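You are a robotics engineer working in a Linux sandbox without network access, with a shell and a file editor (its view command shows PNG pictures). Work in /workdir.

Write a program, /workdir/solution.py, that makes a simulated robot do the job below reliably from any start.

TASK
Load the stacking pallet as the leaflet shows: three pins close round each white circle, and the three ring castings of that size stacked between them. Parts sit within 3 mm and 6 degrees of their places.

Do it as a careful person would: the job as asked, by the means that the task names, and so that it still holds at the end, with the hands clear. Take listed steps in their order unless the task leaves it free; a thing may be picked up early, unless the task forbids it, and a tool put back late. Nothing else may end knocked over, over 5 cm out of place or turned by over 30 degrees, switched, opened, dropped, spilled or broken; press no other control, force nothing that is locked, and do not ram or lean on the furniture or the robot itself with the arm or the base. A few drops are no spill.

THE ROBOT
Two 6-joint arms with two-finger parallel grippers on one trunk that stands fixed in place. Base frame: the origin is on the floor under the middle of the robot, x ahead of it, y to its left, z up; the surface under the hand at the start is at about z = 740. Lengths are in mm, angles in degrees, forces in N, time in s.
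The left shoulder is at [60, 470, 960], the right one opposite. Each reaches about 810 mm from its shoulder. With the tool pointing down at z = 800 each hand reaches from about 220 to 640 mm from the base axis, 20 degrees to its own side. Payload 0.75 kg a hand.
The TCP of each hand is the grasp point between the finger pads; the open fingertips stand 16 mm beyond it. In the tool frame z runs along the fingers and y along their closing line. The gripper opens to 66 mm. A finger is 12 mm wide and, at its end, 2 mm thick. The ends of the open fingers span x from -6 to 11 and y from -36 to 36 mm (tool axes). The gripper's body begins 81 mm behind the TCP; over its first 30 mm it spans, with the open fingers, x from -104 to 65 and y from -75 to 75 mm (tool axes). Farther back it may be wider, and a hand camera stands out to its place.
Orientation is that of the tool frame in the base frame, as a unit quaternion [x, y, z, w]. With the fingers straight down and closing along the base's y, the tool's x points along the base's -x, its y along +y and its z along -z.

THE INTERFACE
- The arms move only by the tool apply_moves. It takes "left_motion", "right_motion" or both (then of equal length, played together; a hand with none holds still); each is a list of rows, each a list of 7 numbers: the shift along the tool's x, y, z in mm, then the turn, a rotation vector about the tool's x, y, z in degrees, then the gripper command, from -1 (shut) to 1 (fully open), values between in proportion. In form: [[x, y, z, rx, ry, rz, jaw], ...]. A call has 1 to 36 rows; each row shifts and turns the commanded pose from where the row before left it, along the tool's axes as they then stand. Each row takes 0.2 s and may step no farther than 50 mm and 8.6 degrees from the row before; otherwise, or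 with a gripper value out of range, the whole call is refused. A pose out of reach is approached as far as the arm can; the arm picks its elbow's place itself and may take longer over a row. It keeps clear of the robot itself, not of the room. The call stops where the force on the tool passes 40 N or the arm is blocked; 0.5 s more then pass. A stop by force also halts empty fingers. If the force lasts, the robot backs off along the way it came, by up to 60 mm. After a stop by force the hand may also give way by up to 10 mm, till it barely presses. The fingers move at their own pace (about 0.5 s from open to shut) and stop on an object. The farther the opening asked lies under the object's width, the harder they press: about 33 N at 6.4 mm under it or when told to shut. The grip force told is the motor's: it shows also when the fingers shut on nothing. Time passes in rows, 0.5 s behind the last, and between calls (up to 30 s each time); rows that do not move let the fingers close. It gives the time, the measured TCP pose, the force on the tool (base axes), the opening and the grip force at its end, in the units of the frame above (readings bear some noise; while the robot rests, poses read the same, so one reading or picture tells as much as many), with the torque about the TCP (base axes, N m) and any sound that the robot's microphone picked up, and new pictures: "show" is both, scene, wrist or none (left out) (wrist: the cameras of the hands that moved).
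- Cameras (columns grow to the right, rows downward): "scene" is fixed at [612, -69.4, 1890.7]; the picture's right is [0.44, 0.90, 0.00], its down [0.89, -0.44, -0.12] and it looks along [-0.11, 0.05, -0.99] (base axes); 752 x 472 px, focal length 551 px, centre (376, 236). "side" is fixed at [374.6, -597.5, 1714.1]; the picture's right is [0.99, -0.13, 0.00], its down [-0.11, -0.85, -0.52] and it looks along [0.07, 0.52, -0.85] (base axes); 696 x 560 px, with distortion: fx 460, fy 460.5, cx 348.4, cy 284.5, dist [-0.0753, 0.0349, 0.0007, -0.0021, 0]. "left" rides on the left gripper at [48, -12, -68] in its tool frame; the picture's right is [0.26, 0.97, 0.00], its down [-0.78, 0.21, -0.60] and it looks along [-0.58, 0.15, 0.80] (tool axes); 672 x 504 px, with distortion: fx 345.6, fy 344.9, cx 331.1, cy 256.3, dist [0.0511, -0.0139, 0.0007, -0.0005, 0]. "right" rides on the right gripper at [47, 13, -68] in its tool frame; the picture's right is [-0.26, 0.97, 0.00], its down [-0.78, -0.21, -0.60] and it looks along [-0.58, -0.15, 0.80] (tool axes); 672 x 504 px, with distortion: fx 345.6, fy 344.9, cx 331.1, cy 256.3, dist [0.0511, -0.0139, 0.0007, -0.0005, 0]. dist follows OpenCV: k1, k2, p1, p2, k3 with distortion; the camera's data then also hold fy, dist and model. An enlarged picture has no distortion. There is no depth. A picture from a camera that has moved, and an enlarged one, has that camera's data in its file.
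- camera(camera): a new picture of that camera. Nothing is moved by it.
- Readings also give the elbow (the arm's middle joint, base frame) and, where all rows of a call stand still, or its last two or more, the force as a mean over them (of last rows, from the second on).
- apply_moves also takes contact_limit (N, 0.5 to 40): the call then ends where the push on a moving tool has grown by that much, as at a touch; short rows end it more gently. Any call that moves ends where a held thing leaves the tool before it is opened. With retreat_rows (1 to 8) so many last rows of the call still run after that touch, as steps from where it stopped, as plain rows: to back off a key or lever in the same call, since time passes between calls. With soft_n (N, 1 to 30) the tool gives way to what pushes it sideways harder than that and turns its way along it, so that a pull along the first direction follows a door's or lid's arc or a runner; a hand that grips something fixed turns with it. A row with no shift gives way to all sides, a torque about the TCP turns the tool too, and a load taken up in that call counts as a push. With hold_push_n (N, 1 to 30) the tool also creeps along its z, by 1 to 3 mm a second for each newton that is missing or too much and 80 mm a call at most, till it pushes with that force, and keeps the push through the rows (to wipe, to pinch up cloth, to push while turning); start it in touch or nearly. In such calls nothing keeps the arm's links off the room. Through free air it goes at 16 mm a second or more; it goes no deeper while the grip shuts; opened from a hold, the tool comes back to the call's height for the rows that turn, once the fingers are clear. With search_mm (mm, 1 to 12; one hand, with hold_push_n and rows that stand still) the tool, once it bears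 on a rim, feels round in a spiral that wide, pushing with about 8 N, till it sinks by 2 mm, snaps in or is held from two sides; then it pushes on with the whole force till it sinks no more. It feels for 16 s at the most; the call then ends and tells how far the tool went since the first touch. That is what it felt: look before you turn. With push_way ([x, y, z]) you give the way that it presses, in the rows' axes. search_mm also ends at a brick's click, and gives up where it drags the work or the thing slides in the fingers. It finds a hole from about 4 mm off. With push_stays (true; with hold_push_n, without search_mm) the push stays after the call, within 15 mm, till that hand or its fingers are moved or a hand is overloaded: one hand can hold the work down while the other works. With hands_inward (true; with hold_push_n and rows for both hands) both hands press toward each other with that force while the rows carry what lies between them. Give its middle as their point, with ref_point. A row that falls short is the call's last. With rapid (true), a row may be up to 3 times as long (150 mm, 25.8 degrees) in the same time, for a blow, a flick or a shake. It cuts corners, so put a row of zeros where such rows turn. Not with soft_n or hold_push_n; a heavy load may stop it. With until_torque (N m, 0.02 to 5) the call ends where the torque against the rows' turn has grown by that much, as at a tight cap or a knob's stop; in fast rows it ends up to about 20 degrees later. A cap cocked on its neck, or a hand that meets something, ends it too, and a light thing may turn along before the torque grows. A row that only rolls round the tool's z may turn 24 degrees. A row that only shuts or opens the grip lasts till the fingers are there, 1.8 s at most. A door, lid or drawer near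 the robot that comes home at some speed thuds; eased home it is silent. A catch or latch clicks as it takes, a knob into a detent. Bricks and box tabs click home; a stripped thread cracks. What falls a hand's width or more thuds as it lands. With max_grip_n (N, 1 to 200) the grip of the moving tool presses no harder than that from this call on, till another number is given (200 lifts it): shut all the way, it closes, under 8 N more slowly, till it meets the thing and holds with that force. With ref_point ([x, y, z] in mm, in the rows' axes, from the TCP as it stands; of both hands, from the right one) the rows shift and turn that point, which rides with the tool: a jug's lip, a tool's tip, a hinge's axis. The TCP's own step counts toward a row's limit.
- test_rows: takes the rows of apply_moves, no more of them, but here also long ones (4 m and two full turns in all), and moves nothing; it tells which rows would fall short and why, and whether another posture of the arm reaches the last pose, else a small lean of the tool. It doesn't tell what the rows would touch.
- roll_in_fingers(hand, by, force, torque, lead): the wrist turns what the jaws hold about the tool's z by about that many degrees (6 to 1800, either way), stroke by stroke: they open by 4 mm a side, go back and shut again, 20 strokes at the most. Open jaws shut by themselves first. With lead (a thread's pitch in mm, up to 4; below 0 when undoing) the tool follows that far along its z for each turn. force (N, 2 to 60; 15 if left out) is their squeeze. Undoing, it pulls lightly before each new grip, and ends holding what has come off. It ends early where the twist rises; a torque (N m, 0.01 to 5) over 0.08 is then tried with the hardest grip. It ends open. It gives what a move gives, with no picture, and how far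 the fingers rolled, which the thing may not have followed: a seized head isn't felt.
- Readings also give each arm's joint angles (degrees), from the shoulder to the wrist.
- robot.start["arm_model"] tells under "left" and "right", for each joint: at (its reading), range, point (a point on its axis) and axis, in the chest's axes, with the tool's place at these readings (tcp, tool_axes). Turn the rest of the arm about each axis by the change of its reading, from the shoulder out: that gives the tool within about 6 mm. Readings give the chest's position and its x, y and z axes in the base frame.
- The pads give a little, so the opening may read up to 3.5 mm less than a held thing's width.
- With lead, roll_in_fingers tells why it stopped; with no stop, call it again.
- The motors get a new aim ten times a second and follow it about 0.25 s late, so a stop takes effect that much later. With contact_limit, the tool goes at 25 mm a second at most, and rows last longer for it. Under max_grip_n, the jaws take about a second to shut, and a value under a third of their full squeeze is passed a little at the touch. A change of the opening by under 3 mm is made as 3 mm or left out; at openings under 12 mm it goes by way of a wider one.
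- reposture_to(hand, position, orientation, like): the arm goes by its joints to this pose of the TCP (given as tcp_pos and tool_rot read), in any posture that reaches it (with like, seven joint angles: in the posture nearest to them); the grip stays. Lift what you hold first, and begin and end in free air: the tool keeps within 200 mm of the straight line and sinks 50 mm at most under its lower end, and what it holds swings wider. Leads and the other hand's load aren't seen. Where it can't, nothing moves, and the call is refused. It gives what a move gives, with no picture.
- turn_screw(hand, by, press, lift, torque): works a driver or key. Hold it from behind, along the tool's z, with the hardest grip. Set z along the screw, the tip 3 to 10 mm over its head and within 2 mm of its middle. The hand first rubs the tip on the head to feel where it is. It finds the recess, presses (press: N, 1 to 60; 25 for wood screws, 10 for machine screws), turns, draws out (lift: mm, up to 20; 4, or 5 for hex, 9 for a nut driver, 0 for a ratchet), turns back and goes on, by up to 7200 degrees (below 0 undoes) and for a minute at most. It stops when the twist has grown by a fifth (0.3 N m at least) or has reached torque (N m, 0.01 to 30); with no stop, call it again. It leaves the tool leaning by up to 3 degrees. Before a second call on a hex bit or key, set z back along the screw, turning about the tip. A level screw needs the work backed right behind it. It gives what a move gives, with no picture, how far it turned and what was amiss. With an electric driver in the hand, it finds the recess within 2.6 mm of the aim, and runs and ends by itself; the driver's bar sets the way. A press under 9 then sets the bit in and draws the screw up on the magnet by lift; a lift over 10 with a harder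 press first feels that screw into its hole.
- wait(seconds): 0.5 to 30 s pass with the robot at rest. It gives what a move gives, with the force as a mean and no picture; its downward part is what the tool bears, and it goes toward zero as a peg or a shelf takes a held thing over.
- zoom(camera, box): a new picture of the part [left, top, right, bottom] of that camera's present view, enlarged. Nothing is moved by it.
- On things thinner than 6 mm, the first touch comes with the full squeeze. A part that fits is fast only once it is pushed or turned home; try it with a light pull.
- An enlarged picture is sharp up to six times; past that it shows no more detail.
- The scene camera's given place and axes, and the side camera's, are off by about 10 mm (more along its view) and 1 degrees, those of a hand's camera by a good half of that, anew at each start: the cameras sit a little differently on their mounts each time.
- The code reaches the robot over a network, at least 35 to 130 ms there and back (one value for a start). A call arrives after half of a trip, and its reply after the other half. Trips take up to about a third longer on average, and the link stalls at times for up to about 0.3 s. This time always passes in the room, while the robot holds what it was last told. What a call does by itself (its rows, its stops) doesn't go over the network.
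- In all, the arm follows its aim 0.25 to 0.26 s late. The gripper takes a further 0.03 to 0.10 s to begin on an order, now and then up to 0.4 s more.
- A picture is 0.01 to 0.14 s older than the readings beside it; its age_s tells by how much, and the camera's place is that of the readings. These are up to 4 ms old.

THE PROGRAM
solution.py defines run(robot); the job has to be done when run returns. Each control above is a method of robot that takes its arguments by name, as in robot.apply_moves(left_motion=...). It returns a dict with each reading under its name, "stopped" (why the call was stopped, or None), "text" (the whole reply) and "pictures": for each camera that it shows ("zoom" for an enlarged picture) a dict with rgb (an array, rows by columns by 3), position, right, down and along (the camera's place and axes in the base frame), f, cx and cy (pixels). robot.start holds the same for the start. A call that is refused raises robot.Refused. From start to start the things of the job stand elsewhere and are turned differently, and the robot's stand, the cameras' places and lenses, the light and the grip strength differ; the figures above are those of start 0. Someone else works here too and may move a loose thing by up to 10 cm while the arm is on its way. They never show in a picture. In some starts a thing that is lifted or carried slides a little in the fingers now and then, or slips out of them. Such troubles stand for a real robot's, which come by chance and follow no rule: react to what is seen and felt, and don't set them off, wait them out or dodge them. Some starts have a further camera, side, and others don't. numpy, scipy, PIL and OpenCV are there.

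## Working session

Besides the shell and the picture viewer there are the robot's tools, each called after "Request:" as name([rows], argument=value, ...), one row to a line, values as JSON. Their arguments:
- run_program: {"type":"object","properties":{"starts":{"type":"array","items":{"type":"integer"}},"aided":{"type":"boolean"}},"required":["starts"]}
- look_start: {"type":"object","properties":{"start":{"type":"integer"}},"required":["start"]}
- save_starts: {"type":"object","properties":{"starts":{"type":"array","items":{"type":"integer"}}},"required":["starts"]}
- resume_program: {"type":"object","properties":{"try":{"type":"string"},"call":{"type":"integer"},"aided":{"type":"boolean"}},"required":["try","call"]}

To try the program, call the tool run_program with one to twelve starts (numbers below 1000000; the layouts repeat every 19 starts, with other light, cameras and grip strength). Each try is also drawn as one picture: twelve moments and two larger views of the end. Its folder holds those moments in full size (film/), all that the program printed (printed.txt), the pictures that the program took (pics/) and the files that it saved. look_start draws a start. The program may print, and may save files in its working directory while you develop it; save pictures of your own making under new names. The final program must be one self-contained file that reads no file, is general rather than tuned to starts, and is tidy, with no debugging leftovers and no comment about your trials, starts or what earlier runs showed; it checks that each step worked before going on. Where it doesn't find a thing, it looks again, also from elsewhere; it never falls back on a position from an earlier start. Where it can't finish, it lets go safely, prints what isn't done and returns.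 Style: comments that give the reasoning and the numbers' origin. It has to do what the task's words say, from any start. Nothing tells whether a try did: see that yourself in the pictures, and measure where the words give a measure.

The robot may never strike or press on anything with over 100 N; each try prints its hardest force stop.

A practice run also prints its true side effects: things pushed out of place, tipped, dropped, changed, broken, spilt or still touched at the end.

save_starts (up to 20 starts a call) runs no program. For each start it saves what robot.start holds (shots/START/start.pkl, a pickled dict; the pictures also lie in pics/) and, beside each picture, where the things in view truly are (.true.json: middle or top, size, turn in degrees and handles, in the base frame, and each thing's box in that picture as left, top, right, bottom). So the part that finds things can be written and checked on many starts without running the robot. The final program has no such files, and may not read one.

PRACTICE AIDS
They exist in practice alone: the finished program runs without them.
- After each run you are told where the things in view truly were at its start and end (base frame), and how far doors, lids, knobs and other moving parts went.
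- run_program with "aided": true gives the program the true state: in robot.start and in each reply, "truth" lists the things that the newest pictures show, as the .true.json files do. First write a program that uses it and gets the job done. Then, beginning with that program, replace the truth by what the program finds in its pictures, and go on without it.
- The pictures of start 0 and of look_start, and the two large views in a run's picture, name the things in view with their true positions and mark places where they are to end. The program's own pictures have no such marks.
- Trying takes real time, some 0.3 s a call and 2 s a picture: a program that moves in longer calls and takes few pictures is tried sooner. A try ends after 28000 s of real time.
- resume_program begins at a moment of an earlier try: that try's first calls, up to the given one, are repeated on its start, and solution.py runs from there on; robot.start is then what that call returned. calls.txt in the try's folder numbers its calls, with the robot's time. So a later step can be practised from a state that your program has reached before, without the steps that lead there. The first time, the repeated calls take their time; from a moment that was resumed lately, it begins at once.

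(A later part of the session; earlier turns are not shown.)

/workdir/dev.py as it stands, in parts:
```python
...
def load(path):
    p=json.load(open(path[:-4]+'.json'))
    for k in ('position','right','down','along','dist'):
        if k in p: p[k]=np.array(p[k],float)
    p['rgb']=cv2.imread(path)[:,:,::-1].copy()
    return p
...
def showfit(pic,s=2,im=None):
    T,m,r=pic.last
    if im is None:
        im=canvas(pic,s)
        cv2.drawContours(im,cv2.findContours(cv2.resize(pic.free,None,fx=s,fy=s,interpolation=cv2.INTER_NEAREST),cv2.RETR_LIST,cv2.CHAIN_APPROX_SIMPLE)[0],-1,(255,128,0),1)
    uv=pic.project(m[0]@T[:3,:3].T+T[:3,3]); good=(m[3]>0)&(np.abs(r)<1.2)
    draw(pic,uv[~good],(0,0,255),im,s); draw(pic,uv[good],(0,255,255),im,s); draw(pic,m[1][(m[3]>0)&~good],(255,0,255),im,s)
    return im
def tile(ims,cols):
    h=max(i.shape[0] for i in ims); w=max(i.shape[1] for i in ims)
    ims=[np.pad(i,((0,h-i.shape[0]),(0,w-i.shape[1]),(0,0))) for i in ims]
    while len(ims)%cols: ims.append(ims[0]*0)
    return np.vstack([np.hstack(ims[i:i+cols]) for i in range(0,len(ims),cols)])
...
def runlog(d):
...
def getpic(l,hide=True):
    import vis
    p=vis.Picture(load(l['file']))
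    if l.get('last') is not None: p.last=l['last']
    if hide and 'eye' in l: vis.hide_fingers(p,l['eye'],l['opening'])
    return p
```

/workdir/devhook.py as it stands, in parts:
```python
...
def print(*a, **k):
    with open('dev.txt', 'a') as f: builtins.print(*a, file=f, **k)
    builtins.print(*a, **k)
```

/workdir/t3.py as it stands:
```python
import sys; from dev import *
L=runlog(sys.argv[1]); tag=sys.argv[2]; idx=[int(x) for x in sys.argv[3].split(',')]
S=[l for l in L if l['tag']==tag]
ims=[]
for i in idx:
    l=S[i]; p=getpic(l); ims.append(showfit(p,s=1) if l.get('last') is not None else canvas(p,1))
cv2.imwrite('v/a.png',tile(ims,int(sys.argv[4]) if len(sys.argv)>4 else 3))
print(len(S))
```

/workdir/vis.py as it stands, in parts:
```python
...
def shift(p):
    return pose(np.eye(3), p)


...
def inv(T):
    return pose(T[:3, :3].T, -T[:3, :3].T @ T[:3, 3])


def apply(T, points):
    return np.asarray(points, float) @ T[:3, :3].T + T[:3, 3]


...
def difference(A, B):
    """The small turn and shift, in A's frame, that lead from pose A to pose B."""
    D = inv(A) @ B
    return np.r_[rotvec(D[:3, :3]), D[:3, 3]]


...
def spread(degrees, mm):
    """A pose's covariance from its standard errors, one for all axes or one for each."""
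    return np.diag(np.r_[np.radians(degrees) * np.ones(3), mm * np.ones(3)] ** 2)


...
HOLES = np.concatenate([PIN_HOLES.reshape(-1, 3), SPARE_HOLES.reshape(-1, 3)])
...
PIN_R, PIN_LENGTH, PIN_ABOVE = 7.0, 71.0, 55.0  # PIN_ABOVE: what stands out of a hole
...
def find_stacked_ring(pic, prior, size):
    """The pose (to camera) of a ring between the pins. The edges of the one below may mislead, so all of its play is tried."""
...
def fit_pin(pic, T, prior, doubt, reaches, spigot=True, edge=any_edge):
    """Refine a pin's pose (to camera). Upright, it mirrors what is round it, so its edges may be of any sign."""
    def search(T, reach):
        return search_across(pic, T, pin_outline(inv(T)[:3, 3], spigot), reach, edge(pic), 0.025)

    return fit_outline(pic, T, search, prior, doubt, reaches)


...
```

```bash
cd /workdir && sed -n 420,810p vis.py
```

```text
    spots = []
    for level in (0.35, 0.6):
        for contour in cv2.findContours((depth > level).astype(np.uint8), cv2.RETR_LIST, cv2.CHAIN_APPROX_NONE)[0]:
            if len(contour) >= 10:
                centre, axes, _ = cv2.fitEllipse(contour)
                round_enough = cv2.contourArea(contour) > 0.85 * np.pi / 4 * axes[0] * axes[1] and axes[0] > 0.2 * axes[1]
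                if round_enough and all(norm(np.subtract(centre, s[:2])) > s[2] / 2 for s in spots):
                    spots.append([*centre, axes[1]])
    return np.array(spots).reshape(-1, 3)


def match_holes(pic, prior, doubt, holes):
    """Try each dark spot as each hole near it; return the pose that explains most spots, or None."""
    spots = dark_spots(pic)
    if len(spots) < 3:
        return None
    best, best_score = None, 2.0
    expected = apply(prior, holes)
    rays = pic.rays(spots[:, :2])
    both_ways = np.tile(np.eye(2), (len(holes), 1))
    for hole, point in zip(holes, expected):
        if not pic.visible(pic.project(point), -40):
            continue
        way = point / norm(point)
        gate = (5 + 2.5 * np.sqrt(np.trace(carried(shift(-hole), doubt)[3:, 3:]))) / norm(point)
        for ray in rays[rays @ way > np.cos(gate)]:
            T = pose(turn_onto(way, ray), 0) @ prior
            for reach in (9.0, 6.0, 3.0):
                points = apply(T, holes)
                per_mm = pic.f[0] / np.maximum(points[:, 2], 1)
                gap = norm(pic.project(points)[:, None] - spots[:, :2]) / per_mm[:, None]
                gap[np.abs(np.log(spots[:, 2] / (2 * HOLE_R * per_mm[:, None]))) > 0.6] = np.inf
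                near = gap.min(1) < reach
                if near.sum() < 3:
                    break
                matches = (np.repeat(holes, 2, 0), np.repeat(spots[gap.argmin(1), :2], 2, 0), both_ways, np.repeat(near / 2, 2))
                T, r, _ = solve_pose(pic, T, matches, prior, doubt, 3 * reach, rounds=2)
            else:
                d = difference(prior, T)
                score = np.sum(near / (1 + (norm(r.reshape(-1, 2)) / per_mm) ** 2)) - 0.05 * d @ np.linalg.solve(doubt, d)
                if score > best_score:
                    best, best_score = T, score
    return best


def white_line(pic):
    def response(read, per_mm):
        half = LINE_WIDTH / 2 * per_mm + 1.0
        middle = (read(pic.light, 0.0) + read(pic.light, half / 2) + read(pic.light, -half / 2)) / 3
        a, b = read(pic.light, half + 1), read(pic.light, -half - 1)
        return middle - (a + b) / 2 - 0.5 * np.maximum(np.abs(a - b) - 0.06, 0) * 2
    return response


def fit_pallet(pic, T, prior, doubt, holes, reaches=(6, 3, 2)):
    """Refine the pallet's pose (to camera) on its white circles, the rims of these holes and its edges."""
    circles = join([circle_outline(c, r - LINE_WIDTH / 2, 72) for c, r in zip(CIRCLES, RING_R)])
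    rims = join([circle_outline(h, HOLE_R, 20) for h in holes])
    # The far half of a chamfer faces the camera and may be as light as the top: there the dark begins 1 mm lower and farther in.
    sight = rims[0] - inv(T)[:3, 3]
    facing = np.sum(sight * rims[1], 1) / norm(sight)
    rims[0] = rims[0] - np.outer(facing > 0, Z) - rims[1] * (facing > 0)[:, None]
    weight = np.where(facing < -0.15, 0.5, 0.1)

    def search(T, reach):
        return join([search_across(pic, T, circles, reach, white_line(pic), 0.03),
                     search_across(pic, T, rims, reach, rise(pic.light), 0.12, weight),
                     search_across(pic, T, slab_outline(PALLET_BOX, PALLET_H, inv(T)[:3, 3]), reach, rise(pic.green), 0.06, 0.15)])

    return fit_outline(pic, T, search, prior, doubt, reaches)


# ----------------------------------------------------------------------------
# Loose things on the green mat
# ----------------------------------------------------------------------------

def mat_map(pic, pixels, seen):
    """+1 where the plan view shows something other than the mat, -1 on the mat, 0 where unseen."""
    green = pic.sample(pic.green, pixels)
    # The mat is the greenest thing about, by 0.25 to 0.45; its level changes with the light, so take it from nearby.
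    smooth = cv2.blur(np.where(seen, green, -1).astype(np.float32), (5, 5))
    mat = cv2.blur(cv2.dilate(smooth, np.ones((71, 71), np.uint8)), (21, 21))
    return (np.clip((mat - 0.19 - green) / 0.07, -1, 1) * seen).astype(np.float32)


def stamp_grid(half, step):
    line = np.arange(-int(half / step), int(half / step) + 1) * step
    return np.stack(np.meshgrid(line, line, indexing="ij"), -1)


def find_leaflet(pic, camera):
    """The middle of the foot of the leaflet's stand, with x away from the robot; None if it isn't seen."""
    step = 4.0
    xs, ys = np.arange(560, 1000, step), np.arange(-500, 500, step)
    pixels, seen = pic.plan_view(inv(camera) @ shift(Z * TABLE_Z), xs, ys)
    pale = pic.sample(pic.rgb.min(2), pixels) * seen
    white = cv2.morphologyEx((pale > 0.75 * np.percentile(pale, 99)).astype(np.uint8), cv2.MORPH_CLOSE, np.ones((3, 3), np.uint8))
    white = cv2.morphologyEx(white, cv2.MORPH_OPEN, np.ones((2, 2), np.uint8))
    for contour in sorted(cv2.findContours(white, cv2.RETR_EXTERNAL, cv2.CHAIN_APPROX_NONE)[0], key=cv2.contourArea)[-1:]:
        corners = cv2.approxPolyDP(cv2.convexHull(contour), 3, True)[:, 0, ::-1] * step + [xs[0], ys[0]]
        sides = [(a, b) for a, b in zip(corners, np.roll(corners, 1, 0)) if abs(b[1] - a[1]) > 300]
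        for a, b in sorted(sides, key=lambda side: side[0][0] + side[1][0])[:1]:
            return flat_pose(*(a + b) / 2, TABLE_Z, -np.arctan((b[0] - a[0]) / (b[1] - a[1])))
    return None


def find_block(pic, camera, centre, reach, pallet):
    """The block's rough pose within `reach` of centre, as a wooden square with mat round it; and how well it fits."""
    step, z = 2.0, TABLE_Z + BLOCK_H / 2
    xs, ys = (np.arange(c - reach - 90, c + reach + 90, step) for c in centre[:2])
    pixels, seen = pic.plan_view(inv(camera) @ shift(Z * z), xs, ys)
    grid = np.stack([*np.meshgrid(xs, ys, indexing="ij"), np.full(seen.shape, z)], -1)
    seen = seen & (box_gap(apply(inv(pallet), grid)[..., :2], PALLET_BOX) > 8)
    other = mat_map(pic, pixels, seen)
    # The robot and its plate aren't green either, but they are darker than the mat.
    light = pic.sample(pic.light, pixels)
    if np.any(other < 0):
        other[(other > 0) & (light < np.median(light[other < 0]) - 0.25)] = 0
    yaws = np.radians(np.arange(-45, 45, 2.0))
    stamps = []
    for yaw in yaws:
        d = np.abs(stamp_grid(116, step) @ rot(Z * yaw)[:2, :2]).max(-1) - BLOCK_HALF
        stamps.append(np.where(d < 0, np.where(d > -20, 1.0, 0.3), -1.0 * (d < 18)))
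    score, i, j, n = best_placing(other, stamps)
    return flat_pose(xs[i], ys[j], TABLE_Z + BLOCK_H, yaws[n]), score / np.abs(stamps[n]).sum()


def box_gap(xy, box):
    return norm(np.maximum(np.maximum(box[0] - xy, xy - box[1]), 0))


def fit_block(pic, T, prior, doubt, reaches):
    def search(T, reach):
        return search_across(pic, T, slab_outline(BLOCK_BOX, BLOCK_H, inv(T)[:3, 3]), reach, rise(pic.green), 0.06)

    return fit_outline(pic, T, search, prior, doubt, reaches)


OUTER, BORE, RIM = range(3)


def ring_outline(size, eye_point, n=60):
    """A ring's edges as seen from this point (above it) of its frame, and their kinds.

    OUTER and BORE edges lie against what is behind the ring. A RIM parts the top's chamfer from the darker wall below it.
    """
    parts = []
    for radius, sign, kind, count in ((RING_R[size], 1, OUTER, n), (BORE_R[size], -1, BORE, n * 2 // 3)):
        radial, _, along = circle_outline([0, 0, 0], 1.0, count)
        # The wall's corners from the top down; the edge is the corner that reaches farthest out in the view.
        radii = radius - sign * np.array([TOP_CHAMFER, 0, 0, FOOT_CHAMFER])
        heights = np.array([0, -TOP_CHAMFER, FOOT_CHAMFER - RING_H, -RING_H])
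        reach = sign * (radii - (radial @ eye_point)[:, None]) / np.maximum(eye_point[2] - heights, 1)
        corner = reach.argmax(1)
        points = radial * radii[corner, None] + np.outer(heights[corner], Z)
        # Out of the metal, square to the line of sight.
        out = np.cross(along, points - eye_point)
        out *= (np.sign(np.sum(out * (points - radial * (radius - 6 * sign) + Z * RING_H / 2), 1)) / norm(out))[:, None]
        # An edge of the bore counts only where the line of sight passes the bore's other end too.
        sight = points - eye_point
        other_end = eye_point + sight * ((heights[np.where(corner > 1, 1, 2)] - eye_point[2]) / sight[:, 2])[:, None]
        parts.append(select([points, out, along, np.full(count, kind)], (norm(other_end[:, :2]) < radius - 1) | (sign > 0)))
        wall_shows = sign * (radial @ eye_point - radius) > 0.1 * eye_point[2]
        parts.append(select([radial * radius - Z * TOP_CHAMFER, np.tile(Z, (count, 1)), along, np.full(count, RIM)], wall_shows))
    *outline, kinds = join(parts)
    return outline, kinds


def ring_edge(pic, kinds, behind):
    """The response to a grey casting's edges. behind: "mat" (greener), "lighter" (or greener), or "anything"."""
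    def response(read, per_mm):
        light, green = rise(pic.light)(read, per_mm), rise(pic.green)(read, per_mm)
        against = green if behind == "mat" else np.maximum(light if behind == "lighter" else abs(light), 1.5 * green)
        return np.where((kinds == RIM).reshape(np.shape(per_mm)), light, against)
    return response


def fit_ring(pic, T, size, prior, doubt, reaches, behind="mat"):
    """Refine a ring's pose (to camera)."""
    def search(T, reach):
        outline, kinds = ring_outline(size, inv(T)[:3, 3])
        # Where the ring stands on something, its shadow blurs the bore's foot.
        keep = (kinds != BORE) | (outline[0][:, 2] > -RING_H / 2) | (behind == "lighter")
        return search_across(pic, T, select(outline, keep), reach, ring_edge(pic, kinds[keep], behind), 0.04)

    return fit_outline(pic, T, search, prior, doubt, reaches)


def find_held_ring(pic, eye, size, hold):
    """The pose (to camera) of the ring in the fingers. It may have slid, swung or tipped about the pads."""
    prior = eye @ inv(hold)
    pads = shift(apply(hold, GRIP_POINT))
    # Sliding along the pads and swinging about the vertical both move it along the fingers' heading.
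    moves = np.array([pads @ shift([x, 0, z]) @ twist(np.radians([droop, pitch, 0, 0, 0, 0])) @ inv(pads)
                      for x in np.arange(-9, 9.1, 1.5) for z in np.arange(-7.5, 3.1, 1.5)
                      for droop in (-8, -4, 0, 4, 8) for pitch in (-5, 0, 5)])
    outline, kinds = ring_outline(size, inv(prior)[:3, 3])
    doubt = carried(pads, spread(np.array([4, 4, 0.1]), np.array([5, 1.5, 3])))
    fits = [fit_ring(pic, T, size, prior, doubt, (12, 6, 3, 2), "lighter")
            for T in (prior, likeliest(pic, prior, outline, moves, ring_edge(pic, kinds, "lighter"), 0.3))]
    return max(fits, key=lambda fit: fit.hits)


def find_stacked_ring(pic, prior, size):
    """The pose (to camera) of a ring between the pins. The edges of the one below may mislead, so all of its play is tried."""
    outline, kinds = ring_outline(size, inv(prior)[:3, 3])
    moves = np.array([shift(p) for p in product(range(-4, 5), range(-4, 5), (-2, 0, 2))])
    doubt = spread(np.array([0.7, 0.7, 0.1]), np.array([3, 3, 1.2]))
    fits = [fit_ring(pic, T, size, prior, doubt, (5, 3, 2), "anything")
            for T in (prior, likeliest(pic, prior, outline, moves, ring_edge(pic, kinds, "anything"), 0.2))]
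    return max(fits, key=lambda fit: fit.hits)


def find_leaning_ring(pic, camera, centre, size, reach):
    """The pose (base frame) of a ring within `reach` of this top's middle that may rest on an edge; None if there is none."""
    fits, offsets = [], np.pad(stamp_grid(reach, 2.5).reshape(-1, 2), ((0, 0), (0, 1)))
    # With one side on the pallet, the block or another ring, it leans by 11 to 25 degrees.
    for R in map(rot, [0 * X, *around(0.3, range(0, 360, 45))]):
        prior, moves = inv(camera) @ pose(R, centre), np.tile(np.eye(4), (len(offsets), 1, 1))
        moves[:, :3, 3] = offsets @ R
        outline, kinds = ring_outline(size, inv(prior)[:3, 3])
        T = likeliest(pic, prior, outline, moves, ring_edge(pic, kinds, "lighter"), 0.2)
        fits.append(fit_ring(pic, T, size, T, spread(np.array([6, 6, 0.1]), np.array([4, 4, 8])), (12, 6, 3, 2), "lighter"))
    fit = max(fits, key=lambda fit: fit.hits)
    find_leaning_ring.fits = fits  # DEV
    print("  leaning", fit.hits, round(fit.share, 2), (camera @ fit.pose)[:3, 3], np.degrees(rotvec(turn_onto(Z, (camera @ fit.pose)[:3, 2]))))  # DEV
    return camera @ fit.pose if fit.share > 0.6 and fit.hits > 50 else None


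def ring_candidates(pic, camera, xs, ys, size):
    """Places where a ring of this size may lie, the likeliest first."""
    step, radius, bore = xs[1] - xs[0], RING_R[size], BORE_R[size]
    pixels, seen = pic.plan_view(inv(camera) @ shift(Z * (TABLE_Z + RING_H / 2)), xs, ys)
    d = norm(stamp_grid(radius + 18, step))
    zones = [np.abs(d - (radius + bore) / 2) < 5, d < bore - 7, np.abs(d - radius - 11) < 5]
    stamp = sum(zone * share / zone.sum() for zone, share in zip(zones, (0.5, -0.25, -0.25)))
    score = cv2.filter2D(mat_map(pic, pixels, seen), -1, stamp.astype(np.float32), borderType=cv2.BORDER_CONSTANT)
    peak = np.argwhere((score >= cv2.dilate(score, np.ones((15, 15), np.uint8))) & (score > 0.3))
    found = []
    for i, j in sorted(peak.tolist(), key=lambda ij: -score[ij[0], ij[1]]):
        if all(np.hypot(xs[i] - T[0, 3], ys[j] - T[1, 3]) > 20 for T in found):
            found.append(flat_pose(xs[i], ys[j], TABLE_Z + RING_H))
    return found


def find_rings(pic, camera):
    """All rings that lie on the mat in a far view, as (size, middle of the top face)."""
    xs, ys = np.arange(200, 950, 2.0), np.arange(-750, 750, 2.0)
    fits = []
    for size in range(3):
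        for guess in ring_candidates(pic, camera, xs, ys, size):
            prior = inv(camera) @ guess
            fit = fit_ring(pic, prior, size, prior, spread(0.05, np.array([5, 5, 1])), (3, 2, 1.5))
            if fit.share > 0.7 and fit.hits > 45:
                fits.append((fit.share, size, (camera @ fit.pose)[:3, 3]))
    rings = []
    for _, size, p in sorted(fits, key=lambda fit: -fit[0]):
        if all(norm(p - q) > 40 for _, q in rings):
            rings.append((size, p))
    return rings


# ----------------------------------------------------------------------------
# Pins
# ----------------------------------------------------------------------------

def pin_outline(eye_point, spigot=True):
    """A pin's silhouette and top face as seen from this point of its frame; without the spigot if that is in a hole."""
    bearing, distance = np.degrees(np.arctan2(eye_point[1], eye_point[0])), norm(eye_point[:2])
    stretches = [(0, PIN_TOP_R, -PIN_CONE, PIN_R, 5), (-PIN_CONE, PIN_R, -PIN_ABOVE, PIN_R, 20)]
    # Rims: height, radius, and the bearings from the camera's that show.
    top = np.arange(-60, 61, 20)
    rims = [(0, PIN_TOP_R, np.r_[top, top + 180] if eye_point[2] > 0.2 * distance else top),
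            (-PIN_ABOVE, PIN_R, np.array([-80, -65, -50, 50, 65, 80]) + 180 * (eye_point[2] < -PIN_ABOVE))]
    if spigot:
        stretches.append((-PIN_ABOVE - 3, SPIGOT_R, -PIN_LENGTH, SPIGOT_R, 6))
        rims.append((-PIN_LENGTH, SPIGOT_R, np.arange(-60, 61, 15) + 180 * (eye_point[2] < -PIN_LENGTH)))
    parts = []
    for z0, r0, z1, r1, n in stretches:
        cosine = (r0 + (r1 - r0) * (eye_point[2] - z0) / (z1 - z0)) / distance
        if abs(cosine) < 1:
            for out in around(1, bearing + np.degrees(np.arccos(cosine)) * np.array([1, -1])):
                parts.append(line_outline(out * r0 + Z * z0, out * r1 + Z * z1, out, n))
    for z, radius, degrees in rims:
        parts.append((around(radius, bearing + degrees) + Z * z, around(1, bearing + degrees), around(1, bearing + degrees + 90)))
    return join(parts)


def fit_pin(pic, T, prior, doubt, reaches, spigot=True, edge=any_edge):
    """Refine a pin's pose (to camera). Upright, it mirrors what is round it, so its edges may be of any sign."""
    def search(T, reach):
        return search_across(pic, T, pin_outline(inv(T)[:3, 3], spigot), reach, edge(pic), 0.025)

    return fit_outline(pic, T, search, prior, doubt, reaches)


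def leaning(heading, lean):
    """A turn that leans z toward this heading and keeps y level."""
    return pose(rot(Z * heading) @ rot(Y * lean), 0)


def search_pin(pic, prior, degrees, mm, lying, count=1500):
    """Find a pin whose pose is known only to these standard errors (about its middle), by trying poses drawn from them."""
    middle, doubt = shift(-Z * PIN_LENGTH / 2), spread(np.array(degrees), np.array(mm))
    outline, edge = pin_outline(inv(prior)[:3, 3], lying), grey_edge if lying else any_edge
    fits = []
    for steps in np.random.default_rng(0).normal(0, np.diag(doubt) ** 0.5, (4, count, 6)):
        moves = np.tile(np.eye(4), (count, 1, 1))
        moves[:, :3, :3], moves[:, :3, 3] = Rotation.from_rotvec(steps[:, :3]).as_matrix(), steps[:, 3:]
        T = likeliest(pic, prior, outline, middle @ moves @ inv(middle), edge(pic), 0.15)
        fits.append(fit_pin(pic, T, prior, carried(middle, doubt), (8, 4, 2.5), lying, edge))
    return max(fits, key=lambda fit: fit.hits)


def bar_candidates(pic, camera, xs, ys, z):
    """Where two straight edges run a pin's width apart at about this height: (point, heading), the clearest first."""
    pixels, seen = pic.plan_view(inv(camera) @ shift(Z * z), xs, ys)
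    slopes = np.array([np.gradient(cv2.GaussianBlur(pic.sample(image, pixels), (0, 0), 1.5)) for image in (pic.green, -1.5 * pic.blue)])
    headings, scores = np.radians(np.arange(0, 180, 4)), []
    for heading in headings:
        u, v = np.moveaxis(stamp_grid(24, 1.0) @ rot(Z * heading)[:2, :2], -1, 0)
        across = np.cos(heading) * slopes[:, 1] - np.sin(heading) * slopes[:, 0]
        sides = []
        for side in (1, -1):
            # As in grey_edge; a clear edge rises by 0.02 a millimetre.
            edge = np.clip((side * across).max(0) / 0.02, 0, 1) * seen
            stamp = (abs(u) < 21) * np.maximum(1.2 - abs(v - side * (PIN_R - 1)), 0)
            sides.append(cv2.filter2D(edge.astype(np.float32), -1, (stamp / stamp.sum()).astype(np.float32)))
        scores.append(np.minimum(*sides))
    score = np.max(scores, 0)
    found = []
    while len(found) < 10 and score.max() > 0.65:
        i, j = np.unravel_index(score.argmax(), score.shape)
        found.append((np.array([xs[i], ys[j], z]), headings[np.argmax([s[i, j] for s in scores])]))
        score[np.hypot(xs[:, None] - xs[i], ys - ys[j]) < 25] = 0
    return found


def find_lying_pins(pic, camera, centre, floor):
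    """Fits (base frame) of the pins that lie round this point, the best first. floor(point): the height of what is under it."""
    fits = []
    for point, heading in bar_candidates(pic, camera, *(np.arange(c - 170, c + 170) for c in centre[:2]), TABLE_Z + 19):
        sight = point - camera[:3, 3]
        point = point + sight * (floor(point) + PIN_R - point[2]) / sight[2]
        # Either way round. One end may rest on an edge, but that shows only from near by.
        priors = [shift(point) @ leaning(heading, lean) @ shift(Z * PIN_LENGTH / 2) for lean in (np.pi / 2, -np.pi / 2)]
        fit = max((search_pin(pic, inv(camera) @ T, [3, 2, 0.1], [2, 1.5, 12], True, 800) for T in priors), key=lambda fit: fit.hits)
        fit = search_pin(pic, fit.pose, [2, 2, 0.1], [2, 1, 3], True, 400)
        print("  lying", point, fit.hits, round(fit.share, 2))  # DEV
        # Its shaded side may merge with a board, so half of the outline will do.
        if fit.share > 0.52 and fit.hits > 35:
            fits.append(fit._replace(pose=camera @ fit.pose))
    fits.sort(key=lambda fit: -fit.hits)
    return [fit for k, fit in enumerate(fits) if all(norm((fit.pose - better.pose)[:3, 3]) > 10 for better in fits[:k])]


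GRIP_POINT = np.array([4.0, 0.0, 11.0])  # the middle of the pads (tool frame)


def in_middle_plane(held):
    """A pin's pose (tool frame) as the closed fingers make it: in their middle plane."""
    axis = held[:3, 2] * [1, 0, 1] / norm(held[::2, 2])
    return pose(np.column_stack([np.cross(Y, axis), Y, axis]), held[:3, 3] * [1, 0, 1])


def find_held_pin(pic, eye, hold):
    """The pose (to camera) of the pin in the fingers. It may have turned about the pads, slid along its axis, or lie off their middle."""
    # Only the finger on the camera's side can be in front of the pin. Its top, which tells a slide from a turn, shows between them.
    pic = pic.copy()
    pic.free[:] = 1
    hide_fingers(pic, eye, 2 * PIN_R + 1, [np.sign(inv(eye)[1, 3])])
    held = in_middle_plane(inv(hold))
    depth = apply(inv(held), GRIP_POINT)[2]
    pads, prior = shift(Z * depth), eye @ held
    outline = pin_outline(inv(prior)[:3, 3])
    ends = select(outline, (outline[0][:, 2] < -45) | (outline[0][:, 2] > -PIN_CONE))
    doubt = carried(pads, spread(np.array([1.0, 4, 0.1]), np.array([0.7, 0.4, 1.5])))
    turns = np.array([pads @ pose(rot(Y * turn), 0) for turn in np.radians(np.arange(-20, 20.1))])
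    guesses = [prior]
    for points, offsets in ((ends, [0]), (outline, [-4.5, -3, -1.5, 1.5, 3, 4.5])):
        slides = np.array([shift([x, 0, slid - depth]) for x in offsets for slid in np.arange(depth + 2, 6, 0.75)])
        guesses.append(likeliest(pic, prior, points, (turns[:, None] @ slides).reshape(-1, 4, 4), any_edge(pic), 0.15))
    fits = [fit_pin(pic, T, T, doubt, (5, 3, 2.5)) for T in guesses]
    find_held_pin.both = fits  # DEV
    # Seen nearly end on, these moves look much alike: the less likely one must fit clearly better.
    return fits[np.argmax([fit.hits - handicap for fit, handicap in zip(fits, (0, 5, 9))])]
```

```bash
cd /workdir && cat dev.py; python3 - <<'E'
import pickle
L=pickle.load(open('runs/030_start43/log.pkl','rb'))
from collections import Counter
print(Counter(l['tag'] for l in L))
P=[i for i,l in enumerate(L) if l['tag']=='placed']
print([(i,L[i]['part'],L[i]['arm']) for i in P])
H=[l for l in L if l['tag']=='held']
print([(i,l['part']) for i,l in enumerate(H) if l['part'].startswith('medium')])
E
```

```text
import json,cv2,numpy as np,pickle,glob,time
from scipy.spatial.transform import Rotation
np.set_printoptions(precision=2,suppress=True,linewidth=200)
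def load(path):
    p=json.load(open(path[:-4]+'.json'))
    for k in ('position','right','down','along','dist'):
        if k in p: p[k]=np.array(p[k],float)
    p['rgb']=cv2.imread(path)[:,:,::-1].copy()
    return p
def canvas(pic,s=2,gamma=0.8):
    return cv2.resize((255*(pic.rgb[:,:,::-1]/255.)**gamma).astype(np.uint8),None,fx=s,fy=s,interpolation=cv2.INTER_CUBIC)
def draw(pic,uv,col=(0,0,255),im=None,s=2):
    if im is None: im=canvas(pic,s)
    for u in np.atleast_2d(uv):
        if np.all(np.abs(u)<5000): cv2.circle(im,tuple(np.round(((u+.5)*s-.5)*8).astype(int)),8,col,-1,cv2.LINE_AA,3)
    return im
def showfit(pic,s=2,im=None):
    T,m,r=pic.last
    if im is None:
        im=canvas(pic,s)
        cv2.drawContours(im,cv2.findContours(cv2.resize(pic.free,None,fx=s,fy=s,interpolation=cv2.INTER_NEAREST),cv2.RETR_LIST,cv2.CHAIN_APPROX_SIMPLE)[0],-1,(255,128,0),1)
    uv=pic.project(m[0]@T[:3,:3].T+T[:3,3]); good=(m[3]>0)&(np.abs(r)<1.2)
    draw(pic,uv[~good],(0,0,255),im,s); draw(pic,uv[good],(0,255,255),im,s); draw(pic,m[1][(m[3]>0)&~good],(255,0,255),im,s)
    return im
def tile(ims,cols):
    h=max(i.shape[0] for i in ims); w=max(i.shape[1] for i in ims)
    ims=[np.pad(i,((0,h-i.shape[0]),(0,w-i.shape[1]),(0,0))) for i in ims]
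    while len(ims)%cols: ims.append(ims[0]*0)
    return np.vstack([np.hstack(ims[i:i+cols]) for i in range(0,len(ims),cols)])
def truth(i):
    T={}
    for f in glob.glob(f'/workdir/shots/{i}/pics/*.true.json'):
        for t in json.load(open(f))['things']: T[(t['name'],tuple(t['centre']))]=t
    return list(T.values())
def runlog(d):
    import os
    L=pickle.load(open(d+'/log.pkl','rb'))
    if os.path.exists(d+'/keys.pkl'): K=pickle.load(open(d+'/keys.pkl','rb'))
    else:
        K={int(cv2.imread(f)[::7,::7].astype(np.int64).sum()):f for f in glob.glob(d+'/pics/*.png')}; pickle.dump(K,open(d+'/keys.pkl','wb'))
    for l in L:
        if 'key' in l: l['file']=K.get(l['key'])
    return L
def getpic(l,hide=True):
    import vis
    p=vis.Picture(load(l['file']))
    if l.get('last') is not None: p.last=l['last']
    if hide and 'eye' in l: vis.hide_fingers(p,l['eye'],l['opening'])
    return p
Counter({'held': 83, 'pallet': 75, 'ring': 30, 'block': 18, 'bypin': 11, 'pin': 11, 'placed': 9, 'far': 4, 'first': 2})
[(126, 'large ring', 'left'), (135, 'large ring', 'left'), (148, 'large ring', 'left'), (157, 'medium ring', 'left'), (166, 'medium ring', 'left'), (202, 'medium ring', 'left'), (211, 'small ring', 'right'), (229, 'small ring', 'right'), (242, 'small ring', 'right')]
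[(46, 'medium ring'), (47, 'medium ring'), (48, 'medium ring'), (49, 'medium ring'), (50, 'medium ring'), (51, 'medium ring'), (52, 'medium ring'), (53, 'medium ring'), (54, 'medium ring'), (55, 'medium ring'), (56, 'medium ring'), (57, 'medium ring'), (58, 'medium ring'), (59, 'medium ring'), (60, 'medium ring'), (61, 'medium ring'), (62, 'medium ring'), (63, 'medium ring'), (64, 'medium ring'), (65, 'medium ring'), (66, 'medium ring'), (67, 'medium ring')]
```

```bash
cd /workdir && python3 t3.py runs/030_start43 placed 5,6,7,8 2 && cp v/a.png v/b.png && python3 t3.py runs/030_start43 held 53,54,55,56,57,64 3
```

```text
9
83
```

View /workdir/v/b.png

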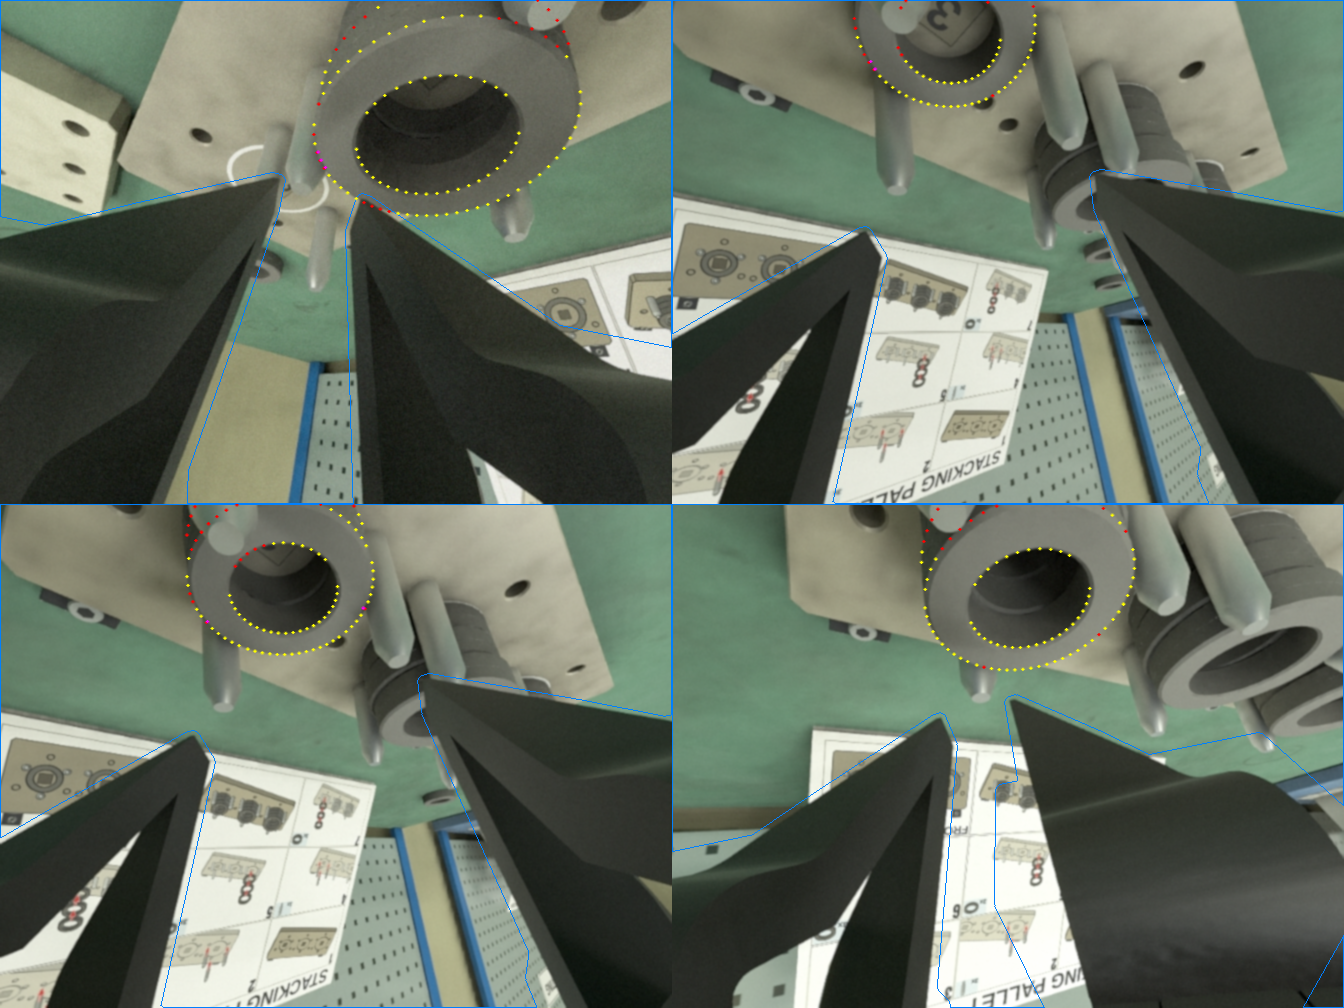

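View /workdir/v/a.png

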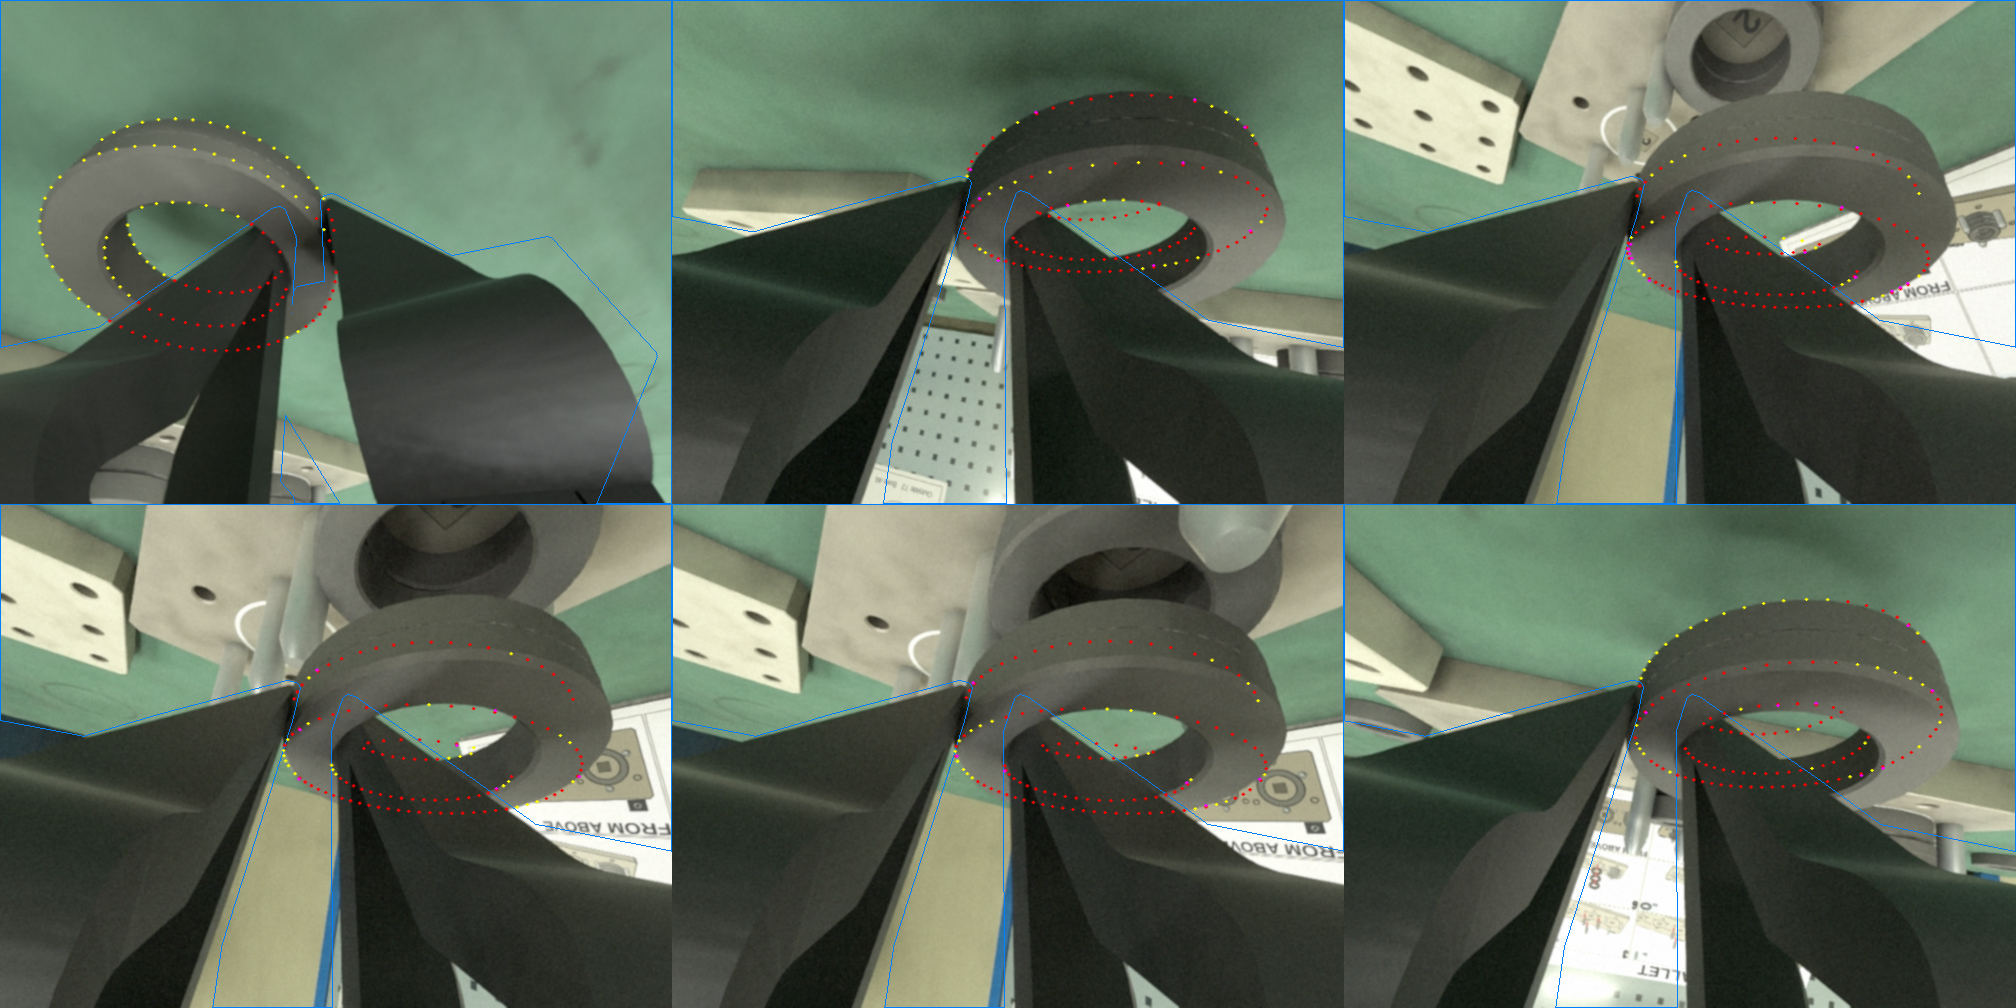

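```bash
cd /workdir && cat > t30.py <<'E'
import sys; from dev import *; import vis; from vis import *
L=runlog('runs/030_start43')
S=[l for l in L if l['tag']=='placed']
P=S[5]['P']; print(P)
ims=[]
for i in (5,6,7,8):
    l=S[i]; p=getpic(l); cam=l['tool']@inv(l['eye'])
    place=shift(S[5]['place']); prior=inv(cam)@place
    fit=find_stacked_ring(p,prior,1); d=difference(prior,fit.pose)
    print(i,fit.hits,round(fit.share,2),np.degrees(d[:2]),d[3:], 'cam',cam[:3,3]-place[:3,3])
    im=showfit(p,s=1)
    for k in range(9):
        pr=inv(cam)@shift(apply(P,HOLES[k]+Z*PIN_ABOVE))
        f=fit_pin(p,pr,pr,spread(np.array([1,1,.1]),np.array([1,1,1])),(8,5,2.5),False); d=difference(pr,f.pose)
        if f.hits>15: print('   pin',k,f.hits,round(f.share,2),np.degrees(d[:2]),d[3:]); im=showfit(p,s=1,im=im)
    ims.append(im)
cv2.imwrite('v/a.png',tile(ims,2))
E
python3 t30.py; cat runs/030_start43/printed.txt | tail -20
```

```text
[[  1.     0.     0.   567.42]
 [  0.     1.     0.    51.91]
 [  0.     0.     1.   764.  ]
 [  0.     0.     0.     1.  ]]
5 87 0.88 [-0.28  0.07] [-1.71 -0.09 -0.68] cam [-67.17  47.58  78.94]
   pin 3 43 0.61 [-0.59  0.16] [1.19 0.67 0.98]
   pin 5 51 0.73 [-0.33 -0.  ] [ 0.3  -0.15 -0.55]
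   pin 6 57 0.81 [-0.22  0.37] [ 0.06 -0.01 -0.02]
   pin 7 20 0.51 [ 0.2  -0.19] [ 0.52  0.24 -0.27]
6 49 0.65 [ 0.15 -0.23] [-2.29  0.06 -0.7 ] cam [ -62.6  -172.28   80.23]
   pin 0 20 0.91 [-0.15 -0.29] [ 0.67 -0.27  0.05]
   pin 3 46 0.66 [0.63 1.35] [ 1.95 -1.12  0.61]
   pin 5 48 0.77 [-0.26  0.14] [-0.14 -0.68 -0.08]
   pin 6 59 0.84 [-0.29 -0.31] [ 0.56  0.25 -0.42]
   pin 7 59 0.84 [ 0.17 -0.31] [-0.22  0.1  -0.06]
7 44 0.63 [ 0.21 -0.16] [-2.18 -0.29 -0.53] cam [ -62.45 -171.81   79.07]
   pin 0 27 0.71 [-0.03  0.12] [ 0.8  -0.34 -0.01]
   pin 3 43 0.61 [0.61 1.13] [ 2.05 -1.18  0.59]
   pin 5 43 0.9 [-0.97  0.23] [-0.21 -1.22 -0.18]
   pin 6 48 0.69 [-0.3   0.07] [ 0.61 -0.25 -0.17]
   pin 7 50 0.71 [-0.13 -0.17] [-0.03 -0.11  0.1 ]
8 68 0.67 [ 0.16 -0.15] [-2.87  0.2  -0.13] cam [ -61.16 -162.15   77.58]
   pin 0 18 0.38 [0.11 0.09] [0.21 0.01 0.3 ]
   pin 3 52 0.74 [0.95 1.51] [ 1.81 -0.76  0.78]
   pin 5 57 0.89 [-1.51  0.21] [-0.97 -1.13  0.74]
   pin 6 35 0.5 [0.38 0.56] [0.31 0.15 0.41]
   pin 7 38 0.73 [-0.03  0.19] [-0.53  0.56  0.42]
   pin 8 16 1.0 [ 0.08 -0.29] [-0.43  0.27 -0.14]
RETRY
RETRY
RETRY
RETRY
RETRY
Setback: the medium ring does not go into its place
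unload free [405.  50. 756.]
Setback: the right hand has no room or reach for the small ring
unload free [405.  50. 756.]
END 18
```

View /workdir/runs/030_start43/film.png

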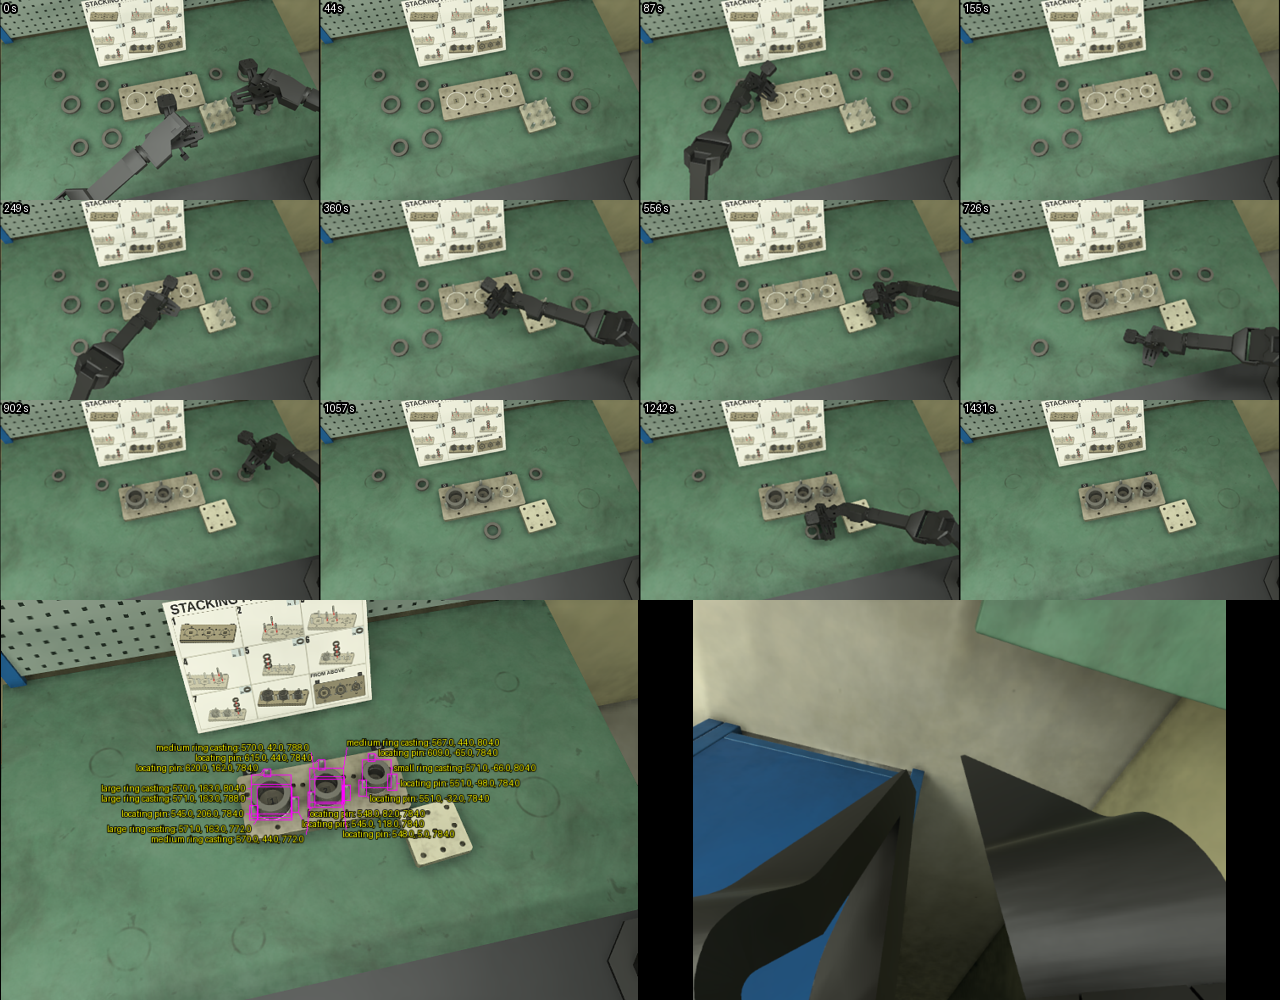

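```bash
cd /workdir && ls runs | sed 's/_start.*//' | uniq -c | tr '\n' ';'; du -sh runs; df -h /workdir | tail -1; python3 - <<'E'
import pickle,glob,re,numpy as np
for d in sorted(glob.glob('runs/0[12][0-9]_*')+glob.glob('runs/030_*')):
    try: L=pickle.load(open(d+'/log.pkl','rb'))
    except Exception as e: continue
    n=sum(l['tag']=='placed' for l in L); t=sum(l.get('truth') is not None for l in L)
    if t: print(d,n,t, end=' | ')
off=[]
for f in sorted(glob.glob('runs/02[4-6]_*/dev.txt')+glob.glob('runs/030_*/dev.txt')):
    prev=''
    for line in open(f):
        if line.startswith(('plan','RECENTRE')): prev=line
        m=re.match(r'  placed (\d+) ([\d.]+) \[(.*?)\] \[(.*?)\]',line)
        if m and float(m[2])>0.6: off.append([*map(float,m[4].split()),prev.startswith('REC')])
off=np.array(off); r=np.hypot(off[:,0],off[:,1])
print()
for k in (0,1):
    s=off[:,3]==k
    print(k,s.sum(),'mean',off[s,:3].mean(0).round(2),'std',off[s,:3].std(0).round(2),[(t,round((r[s]>t).mean(),2)) for t in (1,1.3,1.5,1.7,2,2.5,3)])
E
```

```text
      1 002;      1 003;      1 004;      1 005;      2 006;      1 007;      1 008;      2 009;      1 010;      1 011;      1 012;      2 013;      2 014;      2 015;      2 016;      2 017;      4 018;      6 019;      2 020;      4 021;     10 022;      1 023;     12 024;      8 025;      8 026;      8 027;      8 028;      8 029;     12 030;7.2G	runs
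/dev/vda        252G  8.8G   73G  11% /
runs/019_start1 0 32 | runs/019_start3 0 21 | runs/019_start4 0 20 | runs/019_start7 0 22 | runs/019_start8 0 9 | runs/019_start9 0 15 | runs/021_start1 0 51 | runs/021_start3 0 48 | runs/021_start4 0 56 | runs/021_start7 0 137 | 
0 351 mean [-0.04 -0.14 -0.46] std [0.74 0.73 0.5 ] [(1, np.float64(0.29)), (1.3, np.float64(0.19)), (1.5, np.float64(0.13)), (1.7, np.float64(0.1)), (2, np.float64(0.05)), (2.5, np.float64(0.02)), (3, np.float64(0.01))]
1 298 mean [ 0.6   0.66 -0.35] std [1.19 1.99 0.5 ] [(1, np.float64(0.71)), (1.3, np.float64(0.61)), (1.5, np.float64(0.53)), (1.7, np.float64(0.5)), (2, np.float64(0.44)), (2.5, np.float64(0.29)), (3, np.float64(0.23))]
```

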